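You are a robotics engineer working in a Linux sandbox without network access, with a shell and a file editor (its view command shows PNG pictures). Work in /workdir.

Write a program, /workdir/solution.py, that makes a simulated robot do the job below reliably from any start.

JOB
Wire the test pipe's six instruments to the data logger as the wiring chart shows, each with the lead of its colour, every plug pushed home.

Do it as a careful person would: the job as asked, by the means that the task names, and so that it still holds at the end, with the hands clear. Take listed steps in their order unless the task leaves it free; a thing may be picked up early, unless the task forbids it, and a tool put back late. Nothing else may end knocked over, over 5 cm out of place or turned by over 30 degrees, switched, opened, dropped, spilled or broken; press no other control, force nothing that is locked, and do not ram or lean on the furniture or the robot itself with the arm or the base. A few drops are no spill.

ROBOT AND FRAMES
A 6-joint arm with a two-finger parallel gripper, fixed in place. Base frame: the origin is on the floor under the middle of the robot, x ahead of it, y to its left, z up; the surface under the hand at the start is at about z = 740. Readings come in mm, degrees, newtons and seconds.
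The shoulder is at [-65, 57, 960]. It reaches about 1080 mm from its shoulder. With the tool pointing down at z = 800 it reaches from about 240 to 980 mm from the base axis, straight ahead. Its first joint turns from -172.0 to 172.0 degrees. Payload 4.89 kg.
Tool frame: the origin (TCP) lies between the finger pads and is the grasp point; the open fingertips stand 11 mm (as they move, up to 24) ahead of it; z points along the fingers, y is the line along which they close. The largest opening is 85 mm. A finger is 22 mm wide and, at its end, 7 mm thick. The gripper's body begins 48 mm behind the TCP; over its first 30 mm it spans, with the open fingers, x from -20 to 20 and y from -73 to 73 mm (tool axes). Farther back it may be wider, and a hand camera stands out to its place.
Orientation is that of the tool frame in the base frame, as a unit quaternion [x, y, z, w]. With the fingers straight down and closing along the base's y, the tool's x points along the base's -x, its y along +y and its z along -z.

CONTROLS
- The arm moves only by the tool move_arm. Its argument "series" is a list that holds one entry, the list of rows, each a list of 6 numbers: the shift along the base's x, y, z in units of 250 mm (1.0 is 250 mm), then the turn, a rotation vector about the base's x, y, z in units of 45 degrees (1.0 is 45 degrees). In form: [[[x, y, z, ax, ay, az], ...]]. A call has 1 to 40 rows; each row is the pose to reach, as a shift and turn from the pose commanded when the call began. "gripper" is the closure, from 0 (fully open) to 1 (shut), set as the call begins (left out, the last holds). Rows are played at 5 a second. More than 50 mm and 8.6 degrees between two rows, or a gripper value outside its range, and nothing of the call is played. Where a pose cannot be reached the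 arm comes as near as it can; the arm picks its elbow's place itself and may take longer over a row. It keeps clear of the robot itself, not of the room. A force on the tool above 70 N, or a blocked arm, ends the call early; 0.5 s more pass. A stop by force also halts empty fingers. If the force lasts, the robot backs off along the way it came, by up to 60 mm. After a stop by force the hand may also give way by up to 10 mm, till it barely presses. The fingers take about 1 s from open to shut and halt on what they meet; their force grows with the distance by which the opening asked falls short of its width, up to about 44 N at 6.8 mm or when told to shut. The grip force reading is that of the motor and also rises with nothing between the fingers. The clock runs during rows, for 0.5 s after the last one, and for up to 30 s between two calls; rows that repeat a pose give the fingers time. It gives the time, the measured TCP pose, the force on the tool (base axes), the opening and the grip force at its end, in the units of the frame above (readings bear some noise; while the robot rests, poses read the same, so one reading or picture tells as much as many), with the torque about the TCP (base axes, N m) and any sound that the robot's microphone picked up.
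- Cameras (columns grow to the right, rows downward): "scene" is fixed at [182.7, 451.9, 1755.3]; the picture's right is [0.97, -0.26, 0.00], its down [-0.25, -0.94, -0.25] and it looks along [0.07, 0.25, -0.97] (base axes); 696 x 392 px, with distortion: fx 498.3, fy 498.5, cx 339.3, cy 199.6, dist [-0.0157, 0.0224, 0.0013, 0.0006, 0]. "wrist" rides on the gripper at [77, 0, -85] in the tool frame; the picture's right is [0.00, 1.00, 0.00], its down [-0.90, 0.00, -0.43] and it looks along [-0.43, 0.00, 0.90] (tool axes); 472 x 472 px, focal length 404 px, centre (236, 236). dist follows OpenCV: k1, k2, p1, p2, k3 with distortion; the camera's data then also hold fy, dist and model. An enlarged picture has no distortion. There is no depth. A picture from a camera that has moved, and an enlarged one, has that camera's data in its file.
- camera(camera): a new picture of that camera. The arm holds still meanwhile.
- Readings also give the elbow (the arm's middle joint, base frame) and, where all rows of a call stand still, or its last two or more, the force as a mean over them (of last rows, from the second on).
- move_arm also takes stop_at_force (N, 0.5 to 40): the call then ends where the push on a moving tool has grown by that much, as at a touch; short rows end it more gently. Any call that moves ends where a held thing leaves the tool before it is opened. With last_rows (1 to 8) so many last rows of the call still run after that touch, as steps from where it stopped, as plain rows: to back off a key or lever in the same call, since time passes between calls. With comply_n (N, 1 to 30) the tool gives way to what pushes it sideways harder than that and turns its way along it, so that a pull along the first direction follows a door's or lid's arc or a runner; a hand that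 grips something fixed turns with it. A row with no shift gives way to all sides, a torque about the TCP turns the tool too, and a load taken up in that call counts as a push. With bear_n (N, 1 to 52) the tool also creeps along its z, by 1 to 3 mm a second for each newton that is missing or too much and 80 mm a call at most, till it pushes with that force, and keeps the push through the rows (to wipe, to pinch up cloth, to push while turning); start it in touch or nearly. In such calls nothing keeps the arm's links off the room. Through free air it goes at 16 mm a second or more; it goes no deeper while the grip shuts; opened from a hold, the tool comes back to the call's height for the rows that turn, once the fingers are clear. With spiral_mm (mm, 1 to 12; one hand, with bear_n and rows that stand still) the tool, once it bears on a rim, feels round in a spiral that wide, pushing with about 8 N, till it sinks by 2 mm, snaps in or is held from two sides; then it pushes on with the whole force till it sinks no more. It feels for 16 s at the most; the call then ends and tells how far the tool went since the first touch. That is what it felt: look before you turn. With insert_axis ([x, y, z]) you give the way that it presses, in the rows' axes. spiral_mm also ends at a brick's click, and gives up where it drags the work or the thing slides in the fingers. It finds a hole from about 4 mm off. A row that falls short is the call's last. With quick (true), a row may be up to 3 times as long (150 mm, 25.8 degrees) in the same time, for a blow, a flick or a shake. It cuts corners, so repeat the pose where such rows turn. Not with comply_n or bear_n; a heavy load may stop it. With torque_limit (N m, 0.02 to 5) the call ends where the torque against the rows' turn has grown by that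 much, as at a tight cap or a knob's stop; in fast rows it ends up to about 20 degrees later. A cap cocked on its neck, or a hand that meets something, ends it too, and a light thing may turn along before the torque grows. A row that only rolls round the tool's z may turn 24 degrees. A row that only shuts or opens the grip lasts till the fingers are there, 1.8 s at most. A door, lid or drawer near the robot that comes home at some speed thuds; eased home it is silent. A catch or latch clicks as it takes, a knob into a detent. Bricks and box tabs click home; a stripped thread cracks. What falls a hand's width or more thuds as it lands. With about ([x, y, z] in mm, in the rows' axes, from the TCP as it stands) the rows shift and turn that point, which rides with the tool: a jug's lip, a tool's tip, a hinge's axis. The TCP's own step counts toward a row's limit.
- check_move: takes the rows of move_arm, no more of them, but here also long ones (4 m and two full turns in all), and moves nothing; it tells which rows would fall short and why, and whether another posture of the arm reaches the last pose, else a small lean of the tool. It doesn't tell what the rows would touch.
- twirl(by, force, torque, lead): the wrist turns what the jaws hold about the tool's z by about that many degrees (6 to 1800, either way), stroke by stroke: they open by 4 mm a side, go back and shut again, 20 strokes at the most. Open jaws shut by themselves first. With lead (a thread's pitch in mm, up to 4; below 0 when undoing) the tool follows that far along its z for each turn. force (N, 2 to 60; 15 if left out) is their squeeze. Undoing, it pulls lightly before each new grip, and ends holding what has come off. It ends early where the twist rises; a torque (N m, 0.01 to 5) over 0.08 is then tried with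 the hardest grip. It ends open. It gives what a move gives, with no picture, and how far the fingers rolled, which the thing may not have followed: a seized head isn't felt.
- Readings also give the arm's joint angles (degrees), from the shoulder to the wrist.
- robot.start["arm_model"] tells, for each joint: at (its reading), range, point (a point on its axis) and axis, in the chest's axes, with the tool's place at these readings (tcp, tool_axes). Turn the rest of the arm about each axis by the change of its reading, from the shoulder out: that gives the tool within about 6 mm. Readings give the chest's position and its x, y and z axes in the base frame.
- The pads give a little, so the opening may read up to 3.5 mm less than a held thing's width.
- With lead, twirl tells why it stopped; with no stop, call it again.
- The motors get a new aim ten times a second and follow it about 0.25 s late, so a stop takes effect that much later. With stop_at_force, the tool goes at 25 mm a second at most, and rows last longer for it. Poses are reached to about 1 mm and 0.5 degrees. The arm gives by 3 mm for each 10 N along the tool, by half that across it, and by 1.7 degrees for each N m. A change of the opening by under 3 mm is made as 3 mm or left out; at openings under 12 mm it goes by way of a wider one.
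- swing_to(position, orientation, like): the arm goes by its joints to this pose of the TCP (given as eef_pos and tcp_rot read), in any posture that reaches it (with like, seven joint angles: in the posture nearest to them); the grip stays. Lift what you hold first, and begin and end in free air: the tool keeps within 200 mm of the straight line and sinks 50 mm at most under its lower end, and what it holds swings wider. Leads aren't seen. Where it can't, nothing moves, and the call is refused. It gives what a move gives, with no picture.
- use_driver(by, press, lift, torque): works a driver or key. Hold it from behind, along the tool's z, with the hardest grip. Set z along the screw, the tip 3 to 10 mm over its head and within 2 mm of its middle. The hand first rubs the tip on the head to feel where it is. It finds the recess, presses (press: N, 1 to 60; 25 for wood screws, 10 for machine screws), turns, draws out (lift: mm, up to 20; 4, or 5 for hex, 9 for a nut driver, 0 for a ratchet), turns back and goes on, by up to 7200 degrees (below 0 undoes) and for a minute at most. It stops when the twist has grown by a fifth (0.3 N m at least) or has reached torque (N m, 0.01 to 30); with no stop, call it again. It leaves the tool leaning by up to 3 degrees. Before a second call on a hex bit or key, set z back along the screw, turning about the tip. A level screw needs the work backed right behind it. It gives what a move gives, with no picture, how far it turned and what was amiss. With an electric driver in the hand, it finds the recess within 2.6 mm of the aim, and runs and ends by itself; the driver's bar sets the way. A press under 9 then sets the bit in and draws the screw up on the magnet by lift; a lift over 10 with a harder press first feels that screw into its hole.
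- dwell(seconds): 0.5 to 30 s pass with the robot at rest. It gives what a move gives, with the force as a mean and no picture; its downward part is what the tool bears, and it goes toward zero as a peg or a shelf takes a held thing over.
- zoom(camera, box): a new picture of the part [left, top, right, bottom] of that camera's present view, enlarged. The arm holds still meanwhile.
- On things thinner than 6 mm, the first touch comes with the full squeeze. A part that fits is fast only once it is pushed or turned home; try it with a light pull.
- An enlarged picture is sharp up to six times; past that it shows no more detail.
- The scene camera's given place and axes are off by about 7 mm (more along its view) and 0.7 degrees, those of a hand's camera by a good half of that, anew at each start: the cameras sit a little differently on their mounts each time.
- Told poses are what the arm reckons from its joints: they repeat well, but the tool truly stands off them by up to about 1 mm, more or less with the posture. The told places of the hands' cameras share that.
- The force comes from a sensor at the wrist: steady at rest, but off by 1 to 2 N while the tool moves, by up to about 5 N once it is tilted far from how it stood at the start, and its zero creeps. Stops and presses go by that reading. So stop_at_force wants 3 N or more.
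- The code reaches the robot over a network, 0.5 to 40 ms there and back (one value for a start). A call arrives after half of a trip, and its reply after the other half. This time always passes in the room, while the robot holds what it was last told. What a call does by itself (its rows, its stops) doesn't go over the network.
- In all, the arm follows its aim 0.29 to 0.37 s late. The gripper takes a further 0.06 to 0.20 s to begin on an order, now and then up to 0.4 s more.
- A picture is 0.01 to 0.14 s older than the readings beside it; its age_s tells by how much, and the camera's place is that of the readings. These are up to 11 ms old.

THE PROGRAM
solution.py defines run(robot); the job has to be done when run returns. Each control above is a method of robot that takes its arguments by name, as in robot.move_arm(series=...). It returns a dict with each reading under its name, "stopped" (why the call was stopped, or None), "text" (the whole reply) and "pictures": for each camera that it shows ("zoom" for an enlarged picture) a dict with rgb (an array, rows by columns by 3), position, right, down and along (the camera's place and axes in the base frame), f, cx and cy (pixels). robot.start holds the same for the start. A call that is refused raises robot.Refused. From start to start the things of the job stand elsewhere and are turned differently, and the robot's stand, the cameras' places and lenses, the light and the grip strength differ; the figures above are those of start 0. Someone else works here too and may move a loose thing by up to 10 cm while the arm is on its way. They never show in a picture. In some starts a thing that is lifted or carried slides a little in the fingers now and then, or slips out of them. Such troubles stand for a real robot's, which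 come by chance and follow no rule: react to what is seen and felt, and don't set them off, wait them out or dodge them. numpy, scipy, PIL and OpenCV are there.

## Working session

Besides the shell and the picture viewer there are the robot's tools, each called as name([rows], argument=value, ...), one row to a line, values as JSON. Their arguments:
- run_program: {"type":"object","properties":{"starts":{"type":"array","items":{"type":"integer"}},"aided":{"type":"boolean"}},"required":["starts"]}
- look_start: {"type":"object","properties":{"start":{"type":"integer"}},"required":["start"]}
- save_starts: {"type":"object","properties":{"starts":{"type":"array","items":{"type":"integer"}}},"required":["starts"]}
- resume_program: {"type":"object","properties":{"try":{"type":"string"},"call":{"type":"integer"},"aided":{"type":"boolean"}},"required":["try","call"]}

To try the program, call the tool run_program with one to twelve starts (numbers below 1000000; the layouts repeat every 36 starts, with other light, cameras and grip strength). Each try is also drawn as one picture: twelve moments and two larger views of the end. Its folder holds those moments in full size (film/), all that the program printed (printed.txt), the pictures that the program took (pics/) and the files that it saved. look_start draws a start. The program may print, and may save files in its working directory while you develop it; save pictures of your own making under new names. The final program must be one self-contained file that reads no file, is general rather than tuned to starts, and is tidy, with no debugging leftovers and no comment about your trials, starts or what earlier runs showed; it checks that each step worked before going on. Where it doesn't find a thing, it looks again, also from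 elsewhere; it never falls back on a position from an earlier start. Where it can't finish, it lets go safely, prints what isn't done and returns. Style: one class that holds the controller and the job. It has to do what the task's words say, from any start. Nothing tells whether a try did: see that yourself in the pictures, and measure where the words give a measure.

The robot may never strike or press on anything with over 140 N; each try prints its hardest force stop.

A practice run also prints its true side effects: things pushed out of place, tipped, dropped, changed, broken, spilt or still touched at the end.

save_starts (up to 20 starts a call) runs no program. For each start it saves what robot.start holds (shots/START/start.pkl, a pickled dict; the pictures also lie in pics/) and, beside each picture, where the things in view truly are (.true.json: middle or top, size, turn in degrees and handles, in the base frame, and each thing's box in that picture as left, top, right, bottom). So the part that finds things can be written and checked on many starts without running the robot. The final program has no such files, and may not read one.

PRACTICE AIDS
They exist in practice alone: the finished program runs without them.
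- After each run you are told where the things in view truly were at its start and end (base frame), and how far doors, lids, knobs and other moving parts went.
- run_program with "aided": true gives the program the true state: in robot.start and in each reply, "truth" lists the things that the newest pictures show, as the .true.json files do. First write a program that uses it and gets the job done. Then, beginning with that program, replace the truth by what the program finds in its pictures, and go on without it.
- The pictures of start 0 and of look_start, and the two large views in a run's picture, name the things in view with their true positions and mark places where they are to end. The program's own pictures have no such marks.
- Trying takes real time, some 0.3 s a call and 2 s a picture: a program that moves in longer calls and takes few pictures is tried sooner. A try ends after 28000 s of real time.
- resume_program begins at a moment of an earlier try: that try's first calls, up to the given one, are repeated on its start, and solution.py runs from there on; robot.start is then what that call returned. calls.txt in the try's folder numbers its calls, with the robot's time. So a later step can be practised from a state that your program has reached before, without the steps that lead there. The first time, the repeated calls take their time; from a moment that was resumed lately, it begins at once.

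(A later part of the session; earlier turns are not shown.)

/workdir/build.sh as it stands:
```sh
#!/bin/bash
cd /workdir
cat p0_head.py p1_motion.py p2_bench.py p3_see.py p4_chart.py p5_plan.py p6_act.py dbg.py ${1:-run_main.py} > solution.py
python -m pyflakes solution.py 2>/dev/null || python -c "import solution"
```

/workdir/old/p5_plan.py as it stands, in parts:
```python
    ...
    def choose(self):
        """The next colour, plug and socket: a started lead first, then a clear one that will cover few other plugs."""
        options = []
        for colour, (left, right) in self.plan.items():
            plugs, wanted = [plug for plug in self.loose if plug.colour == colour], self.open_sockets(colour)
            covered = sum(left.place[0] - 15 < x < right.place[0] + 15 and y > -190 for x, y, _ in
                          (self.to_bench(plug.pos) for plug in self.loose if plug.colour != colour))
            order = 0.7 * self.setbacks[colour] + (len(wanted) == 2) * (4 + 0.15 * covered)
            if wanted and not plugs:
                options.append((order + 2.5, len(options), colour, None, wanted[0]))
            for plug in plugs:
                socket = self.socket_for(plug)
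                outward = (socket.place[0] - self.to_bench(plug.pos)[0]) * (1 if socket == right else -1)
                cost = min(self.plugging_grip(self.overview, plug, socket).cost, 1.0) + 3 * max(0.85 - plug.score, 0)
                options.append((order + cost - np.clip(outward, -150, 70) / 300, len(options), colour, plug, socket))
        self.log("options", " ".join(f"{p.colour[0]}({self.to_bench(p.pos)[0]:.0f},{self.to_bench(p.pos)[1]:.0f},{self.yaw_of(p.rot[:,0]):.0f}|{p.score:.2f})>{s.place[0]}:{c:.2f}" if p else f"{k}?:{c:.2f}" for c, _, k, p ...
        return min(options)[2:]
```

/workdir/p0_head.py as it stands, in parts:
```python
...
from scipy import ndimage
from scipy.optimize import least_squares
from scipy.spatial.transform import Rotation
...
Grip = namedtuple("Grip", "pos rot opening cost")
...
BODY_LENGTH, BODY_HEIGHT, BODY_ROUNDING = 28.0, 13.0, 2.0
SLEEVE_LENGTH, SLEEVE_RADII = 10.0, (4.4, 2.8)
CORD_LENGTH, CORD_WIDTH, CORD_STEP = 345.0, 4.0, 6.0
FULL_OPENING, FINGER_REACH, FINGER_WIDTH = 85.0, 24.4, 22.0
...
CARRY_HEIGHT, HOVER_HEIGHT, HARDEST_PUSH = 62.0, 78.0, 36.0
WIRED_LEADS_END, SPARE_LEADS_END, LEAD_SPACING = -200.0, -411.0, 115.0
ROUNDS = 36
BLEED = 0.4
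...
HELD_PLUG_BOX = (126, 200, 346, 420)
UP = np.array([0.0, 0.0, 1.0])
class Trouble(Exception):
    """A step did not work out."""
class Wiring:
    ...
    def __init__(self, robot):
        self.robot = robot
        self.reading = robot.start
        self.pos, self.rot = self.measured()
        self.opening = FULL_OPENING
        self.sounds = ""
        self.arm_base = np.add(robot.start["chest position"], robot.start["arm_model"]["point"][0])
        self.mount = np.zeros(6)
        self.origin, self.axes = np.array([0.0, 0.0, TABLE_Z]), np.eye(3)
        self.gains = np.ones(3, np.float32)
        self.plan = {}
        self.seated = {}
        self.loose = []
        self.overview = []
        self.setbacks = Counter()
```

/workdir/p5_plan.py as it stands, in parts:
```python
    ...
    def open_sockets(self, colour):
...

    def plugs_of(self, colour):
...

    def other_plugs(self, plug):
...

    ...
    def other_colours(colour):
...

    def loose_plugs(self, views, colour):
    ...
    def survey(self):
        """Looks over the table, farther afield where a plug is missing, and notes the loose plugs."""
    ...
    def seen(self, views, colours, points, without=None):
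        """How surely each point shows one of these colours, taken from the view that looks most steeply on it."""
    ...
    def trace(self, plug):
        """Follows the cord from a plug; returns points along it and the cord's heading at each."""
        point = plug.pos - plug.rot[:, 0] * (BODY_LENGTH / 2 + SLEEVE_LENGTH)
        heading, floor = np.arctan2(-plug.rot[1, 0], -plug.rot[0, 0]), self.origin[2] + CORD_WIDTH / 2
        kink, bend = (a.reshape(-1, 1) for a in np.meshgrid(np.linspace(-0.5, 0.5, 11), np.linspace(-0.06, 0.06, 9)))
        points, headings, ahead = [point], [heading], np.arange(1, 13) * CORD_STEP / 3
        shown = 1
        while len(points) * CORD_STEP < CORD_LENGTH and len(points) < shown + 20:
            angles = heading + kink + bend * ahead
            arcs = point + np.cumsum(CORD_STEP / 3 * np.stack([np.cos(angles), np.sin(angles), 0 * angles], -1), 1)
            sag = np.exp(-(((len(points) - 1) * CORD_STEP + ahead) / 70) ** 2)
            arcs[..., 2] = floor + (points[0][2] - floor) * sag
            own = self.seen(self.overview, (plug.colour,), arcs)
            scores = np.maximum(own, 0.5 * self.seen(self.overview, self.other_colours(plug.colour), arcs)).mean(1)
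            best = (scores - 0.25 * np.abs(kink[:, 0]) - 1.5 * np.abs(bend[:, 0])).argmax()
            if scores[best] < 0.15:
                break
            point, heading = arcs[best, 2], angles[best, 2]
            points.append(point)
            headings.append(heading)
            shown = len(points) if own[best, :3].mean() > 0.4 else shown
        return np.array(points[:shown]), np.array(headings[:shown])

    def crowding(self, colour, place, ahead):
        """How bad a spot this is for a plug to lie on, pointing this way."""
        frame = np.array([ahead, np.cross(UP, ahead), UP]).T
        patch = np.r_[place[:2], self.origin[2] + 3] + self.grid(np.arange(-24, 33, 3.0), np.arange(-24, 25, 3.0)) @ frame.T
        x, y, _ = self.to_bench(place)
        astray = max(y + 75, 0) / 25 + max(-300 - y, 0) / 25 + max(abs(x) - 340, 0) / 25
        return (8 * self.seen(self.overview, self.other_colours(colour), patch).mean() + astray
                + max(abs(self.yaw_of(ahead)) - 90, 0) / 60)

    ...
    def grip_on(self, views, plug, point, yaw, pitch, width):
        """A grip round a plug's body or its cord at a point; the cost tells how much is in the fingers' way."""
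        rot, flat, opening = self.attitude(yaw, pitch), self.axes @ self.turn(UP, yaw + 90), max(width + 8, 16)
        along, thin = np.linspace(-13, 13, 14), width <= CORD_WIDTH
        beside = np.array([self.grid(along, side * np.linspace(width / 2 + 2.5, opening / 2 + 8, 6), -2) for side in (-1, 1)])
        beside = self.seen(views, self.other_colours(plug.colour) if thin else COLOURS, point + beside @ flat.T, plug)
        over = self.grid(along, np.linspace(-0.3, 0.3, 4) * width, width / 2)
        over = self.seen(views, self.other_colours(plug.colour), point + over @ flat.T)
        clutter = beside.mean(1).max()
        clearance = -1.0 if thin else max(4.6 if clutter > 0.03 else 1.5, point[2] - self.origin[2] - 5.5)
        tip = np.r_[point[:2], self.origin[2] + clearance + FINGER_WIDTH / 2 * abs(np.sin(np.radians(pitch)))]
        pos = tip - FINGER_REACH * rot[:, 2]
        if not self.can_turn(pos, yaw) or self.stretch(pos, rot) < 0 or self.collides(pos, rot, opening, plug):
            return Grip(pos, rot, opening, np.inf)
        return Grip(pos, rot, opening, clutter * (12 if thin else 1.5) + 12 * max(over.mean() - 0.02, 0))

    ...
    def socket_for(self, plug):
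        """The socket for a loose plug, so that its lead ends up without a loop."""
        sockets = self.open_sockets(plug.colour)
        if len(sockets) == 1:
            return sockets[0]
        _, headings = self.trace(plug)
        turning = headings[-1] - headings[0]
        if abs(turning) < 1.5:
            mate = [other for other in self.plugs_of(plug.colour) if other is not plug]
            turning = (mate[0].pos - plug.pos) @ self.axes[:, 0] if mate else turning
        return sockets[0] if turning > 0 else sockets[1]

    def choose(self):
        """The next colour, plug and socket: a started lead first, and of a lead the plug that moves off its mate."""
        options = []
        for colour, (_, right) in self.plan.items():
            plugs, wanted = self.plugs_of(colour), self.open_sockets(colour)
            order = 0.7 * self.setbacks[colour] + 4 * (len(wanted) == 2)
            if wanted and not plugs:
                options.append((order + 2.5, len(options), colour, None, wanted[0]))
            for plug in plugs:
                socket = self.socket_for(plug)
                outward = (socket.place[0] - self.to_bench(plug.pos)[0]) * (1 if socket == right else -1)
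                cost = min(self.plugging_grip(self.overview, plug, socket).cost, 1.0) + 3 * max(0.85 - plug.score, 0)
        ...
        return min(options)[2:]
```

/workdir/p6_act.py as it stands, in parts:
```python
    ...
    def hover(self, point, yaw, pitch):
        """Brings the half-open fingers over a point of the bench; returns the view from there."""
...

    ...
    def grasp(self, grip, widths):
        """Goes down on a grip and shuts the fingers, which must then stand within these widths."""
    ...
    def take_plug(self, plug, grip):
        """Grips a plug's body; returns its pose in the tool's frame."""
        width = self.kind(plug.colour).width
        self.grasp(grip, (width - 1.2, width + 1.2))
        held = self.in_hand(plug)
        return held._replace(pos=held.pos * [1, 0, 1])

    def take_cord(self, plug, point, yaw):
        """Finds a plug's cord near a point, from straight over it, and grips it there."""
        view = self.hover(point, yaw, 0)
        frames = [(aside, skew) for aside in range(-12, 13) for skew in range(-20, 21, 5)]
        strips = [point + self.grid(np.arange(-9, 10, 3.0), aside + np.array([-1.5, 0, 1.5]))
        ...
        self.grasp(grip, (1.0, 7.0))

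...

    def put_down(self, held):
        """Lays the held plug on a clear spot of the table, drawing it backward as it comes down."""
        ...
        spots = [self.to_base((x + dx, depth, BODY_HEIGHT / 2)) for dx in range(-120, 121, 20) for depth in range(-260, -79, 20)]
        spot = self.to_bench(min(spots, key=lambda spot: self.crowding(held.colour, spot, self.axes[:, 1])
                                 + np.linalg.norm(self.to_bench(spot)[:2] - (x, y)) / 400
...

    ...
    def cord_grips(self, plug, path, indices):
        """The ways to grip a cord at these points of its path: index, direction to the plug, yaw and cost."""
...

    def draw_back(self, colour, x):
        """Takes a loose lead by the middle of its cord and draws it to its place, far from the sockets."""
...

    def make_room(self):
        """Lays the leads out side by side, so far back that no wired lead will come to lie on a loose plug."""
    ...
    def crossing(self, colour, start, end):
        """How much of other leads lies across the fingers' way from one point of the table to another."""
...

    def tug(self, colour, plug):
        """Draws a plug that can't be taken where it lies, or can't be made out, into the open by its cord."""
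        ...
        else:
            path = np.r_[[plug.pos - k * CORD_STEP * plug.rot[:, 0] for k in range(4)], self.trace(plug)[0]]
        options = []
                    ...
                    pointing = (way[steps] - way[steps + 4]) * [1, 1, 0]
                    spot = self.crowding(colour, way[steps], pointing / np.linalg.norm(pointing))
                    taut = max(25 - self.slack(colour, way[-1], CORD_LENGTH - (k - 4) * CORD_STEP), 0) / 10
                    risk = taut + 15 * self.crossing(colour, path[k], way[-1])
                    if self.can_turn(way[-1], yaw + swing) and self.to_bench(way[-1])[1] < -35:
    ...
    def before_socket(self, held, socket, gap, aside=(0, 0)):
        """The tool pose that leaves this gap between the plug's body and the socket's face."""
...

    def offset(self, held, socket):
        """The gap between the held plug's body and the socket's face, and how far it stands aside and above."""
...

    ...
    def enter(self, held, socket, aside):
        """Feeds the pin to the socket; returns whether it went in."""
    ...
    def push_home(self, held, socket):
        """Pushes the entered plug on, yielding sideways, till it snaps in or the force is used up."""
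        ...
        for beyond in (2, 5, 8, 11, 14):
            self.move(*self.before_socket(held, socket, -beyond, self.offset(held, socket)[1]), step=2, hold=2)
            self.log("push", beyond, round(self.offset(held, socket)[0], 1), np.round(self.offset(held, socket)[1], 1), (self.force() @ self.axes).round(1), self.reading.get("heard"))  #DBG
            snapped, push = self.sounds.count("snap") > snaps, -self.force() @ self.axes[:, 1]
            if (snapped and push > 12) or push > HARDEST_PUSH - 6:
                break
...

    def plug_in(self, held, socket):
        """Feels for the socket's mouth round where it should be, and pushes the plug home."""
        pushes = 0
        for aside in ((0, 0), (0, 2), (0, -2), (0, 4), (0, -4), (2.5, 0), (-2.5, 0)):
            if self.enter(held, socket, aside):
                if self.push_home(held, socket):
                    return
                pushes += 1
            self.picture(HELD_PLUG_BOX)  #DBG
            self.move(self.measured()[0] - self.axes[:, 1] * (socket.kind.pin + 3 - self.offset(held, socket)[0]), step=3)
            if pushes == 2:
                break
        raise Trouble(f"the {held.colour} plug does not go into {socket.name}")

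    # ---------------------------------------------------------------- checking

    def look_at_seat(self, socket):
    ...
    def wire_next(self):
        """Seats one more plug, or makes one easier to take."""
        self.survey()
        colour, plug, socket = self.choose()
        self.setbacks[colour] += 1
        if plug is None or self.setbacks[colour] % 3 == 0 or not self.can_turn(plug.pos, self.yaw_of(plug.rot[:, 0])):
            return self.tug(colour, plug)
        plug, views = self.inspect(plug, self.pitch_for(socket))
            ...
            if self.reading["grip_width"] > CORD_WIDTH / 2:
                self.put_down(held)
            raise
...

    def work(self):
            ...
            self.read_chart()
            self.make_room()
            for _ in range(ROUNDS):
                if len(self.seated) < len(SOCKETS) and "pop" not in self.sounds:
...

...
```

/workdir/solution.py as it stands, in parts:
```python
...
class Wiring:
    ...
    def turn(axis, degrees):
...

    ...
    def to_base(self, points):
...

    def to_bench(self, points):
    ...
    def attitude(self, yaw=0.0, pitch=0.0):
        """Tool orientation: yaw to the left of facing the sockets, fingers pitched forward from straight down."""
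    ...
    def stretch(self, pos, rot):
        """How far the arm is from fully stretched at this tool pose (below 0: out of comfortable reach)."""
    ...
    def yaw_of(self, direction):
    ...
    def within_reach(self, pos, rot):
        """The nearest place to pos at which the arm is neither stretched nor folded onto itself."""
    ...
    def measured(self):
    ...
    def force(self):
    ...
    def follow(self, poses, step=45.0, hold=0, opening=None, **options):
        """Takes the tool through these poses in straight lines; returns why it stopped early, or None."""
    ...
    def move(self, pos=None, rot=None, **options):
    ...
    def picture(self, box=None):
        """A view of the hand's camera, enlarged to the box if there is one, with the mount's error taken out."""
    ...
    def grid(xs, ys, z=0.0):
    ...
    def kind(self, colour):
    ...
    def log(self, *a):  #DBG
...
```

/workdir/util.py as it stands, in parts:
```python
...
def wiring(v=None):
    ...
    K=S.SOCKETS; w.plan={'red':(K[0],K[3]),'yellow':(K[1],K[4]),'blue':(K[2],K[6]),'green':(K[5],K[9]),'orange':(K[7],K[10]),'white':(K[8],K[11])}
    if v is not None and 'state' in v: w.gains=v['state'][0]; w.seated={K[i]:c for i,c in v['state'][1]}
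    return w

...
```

```bash
cd /workdir && python - <<'E'
def sub(f,a,b,n=1):
    s=open(f).read(); assert s.count(a)==n,(f,a,s.count(a))
    open(f,'w').write(s.replace(a,b))
sub('p0_head.py','import least_squares','import isotonic_regression, least_squares')
sub('p0_head.py','WIRED_LEADS_END, SPARE_LEADS_END, LEAD_SPACING = -200.0, -411.0, 115.0\nROUNDS = 36','WIRED_LEADS_END, SPARE_LEADS_END, SPARE_LEADS_SIDE, LEAD_SPACING = -188.0, -411.0, 320.0, 115.0\nROUNDS = 60')
sub('p0_head.py','        self.setbacks = Counter()\n','        self.setbacks, self.drawings = Counter(), Counter()\n        self.tried = []\n')
# trace from the middle of the body
sub('p5_plan.py','''        """Follows the cord from a plug; returns points along it and the cord's heading at each."""''','''        """Follows the lead from the middle of a plug; returns points along it, and how far it turns to the left."""''')
sub('p5_plan.py','''        return np.array(points[:shown]), np.array(headings[:shown])
''','''        body = [plug.pos - k * CORD_STEP * plug.rot[:, 0] for k in range(4)]
        return np.array(body + points[:shown]), headings[shown - 1] - headings[0]

    def buried(self, colour):
        """About how many times other leads cross over the loose part of this one."""
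        paths = [self.trace(plug)[0] for plug in self.plugs_of(colour)]
        points = np.concatenate([np.linspace(path[:-1], path[1:], 5).reshape(-1, 3) for path in paths])
        over = self.seen(self.overview, self.other_colours(colour), points) - self.seen(self.overview, (colour,), points)
        return min((over > 0.3).sum() / 4 / len(paths), 3)
''')
sub('p5_plan.py','''        _, headings = self.trace(plug)
        turning = headings[-1] - headings[0]
''','''        _, turning = self.trace(plug)
''')
sub('p5_plan.py','''        clutter = beside.mean(1).max()
''','''        clutter = beside.mean(1).max()
        if thin:
            clutter += self.seen(views, (plug.colour,), point + self.grid(along, (-16, -12, -8, 8, 12, 16)) @ flat.T).mean()
''')
sub('p5_plan.py','''        return Grip(pos, rot, opening, clutter * (12 if thin else 1.5) + 12 * max(over.mean() - 0.02, 0))''','''        repeats = sum(np.linalg.norm(point - before) < 12 for before in self.tried)
        return Grip(pos, rot, opening, clutter * (12 if thin else 1.5) + 12 * max(over.mean() - 0.02, 0) + 0.4 * repeats)''')
sub('p5_plan.py','''    def crowding(self, colour, place, ahead):
        """How bad a spot this is for a plug to lie on, pointing this way."""''','''    def crowding(self, plug, place, ahead):
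        """How bad a spot this is for the plug to lie on, pointing this way."""''')
sub('p5_plan.py','''        return (8 * self.seen(self.overview, self.other_colours(colour), patch).mean() + astray
''','''        neighbours = sum(max(40 - np.linalg.norm(other.pos - place), 0) / 25 for other in self.other_plugs(plug))
        return (8 * self.seen(self.overview, self.other_colours(plug.colour), patch).mean() + astray + neighbours
''')
sub('p5_plan.py','''        for colour, (_, right) in self.plan.items():
            plugs, wanted = self.plugs_of(colour), self.open_sockets(colour)
            order = 0.7 * self.setbacks[colour] + 4 * (len(wanted) == 2)
''','''        for colour, (left, right) in self.plan.items():
            plugs, wanted = self.plugs_of(colour), self.open_sockets(colour)
            order = 0.7 * self.setbacks[colour]
            if len(wanted) == 2:
                covers = sum(left.place[0] < x < right.place[0] and y > WIRED_LEADS_END for x, y, _ in
                             (self.to_bench(plug.pos) for plug in self.loose if plug.colour != colour))
                order += 4 + 0.3 * covers + (0.5 * self.buried(colour) if plugs else 0)
''')
sub('p5_plan.py','''a started lead first, and of a lead the plug that moves off its mate."""''','''a started lead first, then one that lies on top and will cover no plug."""''')
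s=open('p6_act.py').read()
a=s.index('    def draw_back(self'); b=s.index('    def tug(self')
s=s[:a]+'''    def crossing(self, colours, start, end):
        """How much of these leads lies across the fingers' way from one point of the table to another."""
        frame = self.axes @ self.turn(UP, self.yaw_of(end - start) + 90)
        lane = start + self.grid(np.arange(0, np.linalg.norm(end - start) + 16, 2.0), np.arange(-14, 15, 4.0)) @ frame.T
        across = self.seen(self.overview, colours, lane).reshape(8, -1).mean(0) if colours else np.zeros(1)
        return ndimage.uniform_filter1d(across, 8).max()

    def draw_back(self, colour, x):
        """Takes a loose lead by the middle of its cord and draws it to its place, far from the sockets."""
        self.drawings[colour] += 1
        options, middle = [], round((CORD_LENGTH / 2 + BODY_LENGTH / 2 + SLEEVE_LENGTH) / CORD_STEP)
        end, wired = self.to_base((x, SPARE_LEADS_END, FINGER_REACH + 17)), tuple(c for c in self.plan if not self.open_sockets(c))
        for plug in self.plugs_of(colour):
            path, _ = self.trace(plug)
            for k, _, yaw, cost in self.cord_grips(plug, path, range(middle - 8, middle + 9)):
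                if (plug.pos - path[k]) @ self.axes[:, 1] > 0 and self.crossing(wired, path[k], end) < 0.05:
                    options.append((cost + abs(k - middle) / 12, len(options), plug, path[k], yaw))
        if not options:
            raise Trouble(f"the {colour} cord can't be taken near its middle")
        cost, _, plug, point, yaw = min(options)
        self.log("draw", colour, round(cost, 2), self.to_bench(point).round(), round(yaw), round(x))  #DBG
        self.take_cord(plug, point, yaw)
        rot = self.attitude(np.copysign(90, yaw))
        end = self.within_reach(end, rot)
        self.follow([(np.r_[self.pos[:2], end[2]], self.rot), (end, rot)], step=10, stop_at_force=8)
        self.log("drawn", self.to_bench(self.pos).round(), self.force().round(1), self.reading["grip_width"])  #DBG

    def lead_in_the_way(self):
        """The unwired lead to draw back next, lest wired ones come to lie on its plugs, and its place in the row."""
        places = {colour: self.to_bench(np.concatenate([self.trace(plug)[0] for plug in self.plugs_of(colour)]))
                  for colour in self.plan if self.plugs_of(colour)}
        near = [colour for colour in places if places[colour][:, 1].max() > WIRED_LEADS_END and self.drawings[colour] < 3]
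        self.log("places", " ".join(f"{p.colour[0]}({self.to_bench(p.pos)[0]:.0f},{self.to_bench(p.pos)[1]:.0f},{self.yaw_of(p.rot[:,0]):.0f}|{p.score:.2f})" for p in self.loose), {c: self.buried(c) for c in near})  #DBG
        if not near or any(len(self.open_sockets(colour)) == 1 for colour in self.plan):
            return None
        colour = min(near, key=lambda colour: 2 * self.drawings[colour] + self.buried(colour) + places[colour][:, 1].mean() / 300)
        row = sorted(places, key=lambda colour: places[colour][:, 0].mean())
        steps = LEAD_SPACING * np.arange(len(row))
        first = isotonic_regression([places[colour][:, 0].mean() for colour in row] - steps).x
        return colour, (np.clip(first, -SPARE_LEADS_SIDE, SPARE_LEADS_SIDE - steps[-1]) + steps)[row.index(colour)]

'''+s[b:]
open('p6_act.py','w').write(s)
sub('p6_act.py','''            path = np.r_[[plug.pos - k * CORD_STEP * plug.rot[:, 0] for k in range(4)], self.trace(plug)[0]]''','''            path, _ = self.trace(plug)''')
sub('p6_act.py','self.crowding(colour, way[steps]','self.crowding(plug, way[steps]')
sub('p6_act.py','15 * self.crossing(colour, path[k]','15 * self.crossing(self.other_colours(colour), path[k]')
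sub('p6_act.py','def put_down(self, held):','def put_down(self, plug, held):')
sub('p6_act.py','self.put_down(held)','self.put_down(plug, held)')
sub('p6_act.py','self.crowding(held.colour, spot,','self.crowding(plug, spot,')
sub('p6_act.py','''        width = self.kind(plug.colour).width
        self.grasp(grip, (width - 1.2''','''        width = self.kind(plug.colour).width
        self.tried.append(plug.pos)
        self.grasp(grip, (width - 1.2''')
sub('p6_act.py','''        view = self.hover(point, yaw, 0)
        frames''','''        self.tried.append(point)
        view = self.hover(point, yaw, 0)
        frames''')
sub('p6_act.py','''        """Seats one more plug, or makes one easier to take."""
        self.survey()
''','''        """Seats one more plug, or makes one easier to take."""
        self.survey()
        lead = self.lead_in_the_way()
        if lead:
            return self.draw_back(*lead)
''')
sub('p6_act.py','            self.make_room()\n','')
s=open('p6_act.py').read()
a=s.index('    def plug_in(self'); b=s.index('    # ---------------------------------------------------------------- checking')
s=s[:a]+'''    def plug_in(self, held, socket):
        """Feels for the socket's mouth, allowing for a plug that has tipped in the fingers, and pushes it home."""
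        for tip, aside in ((0, (0, 0)), (0, (0, 2)), (7, (0, 0)), (0, (0, -2)), (14, (0, 0)), (-7, (0, 0)),
                           (0, (2.5, 0)), (0, (-2.5, 0))):
            guess = held._replace(rot=held.rot @ self.turn([0, -1, 0], tip))
            if self.stretch(*self.before_socket(guess, socket, 0)) < -15:
                continue
            self.log("tip", tip) if tip else None  #DBG
            if self.enter(guess, socket, aside) and self.push_home(guess, socket):
                return
            self.picture(HELD_PLUG_BOX)  #DBG
            gap, _ = self.offset(guess, socket)
            self.move(self.measured()[0] - self.axes[:, 1] * (socket.kind.pin + 4 - gap), step=3)
        raise Trouble(f"the {held.colour} plug does not go into {socket.name}")

'''+s[b:]
s=s.replace('''            self.move(*self.before_socket(held, socket, -beyond, self.offset(held, socket)[1]), step=2, hold=2)
''','''            stopped = self.move(*self.before_socket(held, socket, -beyond, self.offset(held, socket)[1]),
                                step=2, hold=2, stop_at_force=HARDEST_PUSH - 6)
''').replace('if (snapped and push > 12) or push > HARDEST_PUSH - 6:','if stopped or push > (12 if snapped else HARDEST_PUSH - 6):')
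open('p6_act.py','w').write(s)
E
./build.sh; sed -i "s/w.seated={K\[i\]:c for i,c in v\['state'\]\[1\]}/w.seated={K[i]:0.0 for i,c in v['state'][1]}/" util.py
cat > t_lead.py <<'E'
import sys,time
from util import *
import solution as S
def at(run,n):
    vs=[view('runs/'+run,k) for k in (n-2,n-1,n)]; w=wiring(vs[-1]); w.overview=vs
    w.loose=[p for c in w.plan for p in w.loose_plugs(vs,c)]; return w
if __name__=='__main__':
  for a in sys.argv[1:]:
    run,n=a.split(':'); t=time.time(); w=at(run,int(n)); t1=time.time(); print(run,w.lead_in_the_way(), [(p.colour[0],len(w.trace(p)[0]),round(w.trace(p)[1],1)) for p in w.loose], round(t1-t,1),round(time.time()-t1,1))
E
python t_lead.py 011_start0:12 011_start18:12 011_start22:12 011_start27:12 011_start34:12 011_start9:12 012_start34:113 | sed 's/places.*{/{/; s/np.float64//g'
```

```text
{'red': (0.0), 'yellow': (0.0), 'blue': (0.0), 'green': (0.0), 'orange': (0.0), 'white': (0.0)}
011_start0 ('red', (-301.4005100084078)) [('r', 62, (-3.2)), ('r', 62, (3.1)), ('y', 62, (3.1)), ('y', 62, (-3.1)), ('b', 62, (-3.0)), ('b', 62, (3.2)), ('g', 62, (3.2)), ('g', 62, (-3.2)), ('o', 62, (-3.2)), ('o', 62, (3.0)), ('w', 62, (3.2)), ('w', 62, (-3.1))] 1.4 1.7
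{'red': (0.0), 'yellow': (0.75), 'blue': (0.0), 'green': (0.0), 'orange': (0.0), 'white': (0.0)}
011_start18 ('blue', (-140.0)) [('r', 62, (-3.1)), ('r', 62, (3.2)), ('y', 62, (3.2)), ('y', 62, (-3.1)), ('b', 62, (-3.2)), ('b', 62, (3.2)), ('g', 62, (-3.2)), ('g', 62, (3.2)), ('o', 62, (3.1)), ('o', 62, (-3.2)), ('w', 62, (-3.1)), ('w', 62, (3.2))] 1.2 1.7
{'red': (0.0), 'yellow': (1.125), 'blue': (0.0), 'green': (0.0), 'orange': (0.0), 'white': (0.0)}
011_start22 ('blue', (-205.0)) [('r', 62, (-3.2)), ('r', 62, (3.2)), ('y', 62, (3.1)), ('y', 62, (-3.1)), ('b', 62, (3.2)), ('b', 62, (-3.2)), ('g', 62, (-3.1)), ('g', 62, (3.2)), ('o', 62, (3.2)), ('o', 62, (-3.1)), ('w', 62, (3.2)), ('w', 62, (-3.1))] 1.2 1.6
{'yellow': (2.0), 'blue': (1.625), 'green': (0.875), 'orange': (0.0), 'white': (1.0)}
011_start27 ('orange', (-40.90204975468896)) [('r', 62, (-3.2)), ('r', 62, (3.2)), ('y', 62, (-3.2)), ('y', 62, (3.1)), ('b', 62, (3.1)), ('b', 62, (-3.1)), ('g', 62, (-3.1)), ('g', 62, (3.1)), ('o', 62, (-3.2)), ('o', 62, (3.1)), ('w', 62, (-3.1)), ('w', 62, (3.1))] 1.2 1.5
{'red': (0.0), 'yellow': 3, 'blue': (0.0), 'green': (0.0), 'orange': 3, 'white': (0.0)}
011_start34 ('blue', (-171.97891323679397)) [('r', 62, (3.2)), ('r', 62, (-3.2)), ('y', 62, (3.1)), ('y', 62, (-3.2)), ('b', 62, (-3.3)), ('b', 62, (3.2)), ('g', 62, (3.2)), ('g', 62, (-3.1)), ('o', 62, (-3.3)), ('o', 62, (3.1)), ('w', 62, (-3.8)), ('w', 62, (3.8))] 1.4 1.6
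{'red': (0.0), 'yellow': (0.375), 'blue': (0.0), 'green': (0.0), 'orange': (0.0), 'white': (0.0)}
011_start9 ('blue', (-150.40683795524012)) [('r', 62, (3.2)), ('r', 62, (-3.2)), ('y', 62, (-3.3)), ('y', 62, (3.2)), ('b', 62, (-3.2)), ('b', 62, (3.1)), ('g', 62, (3.2)), ('g', 62, (-3.1)), ('o', 62, (-3.2)), ('o', 62, (3.1)), ('w', 62, (-3.2)), ('w', 62, (3.1))] 1.4 1.6
{}
012_start34 None [('w', 62, (3.7)), ('w', 62, (3.3))] 0.3 0.2
```

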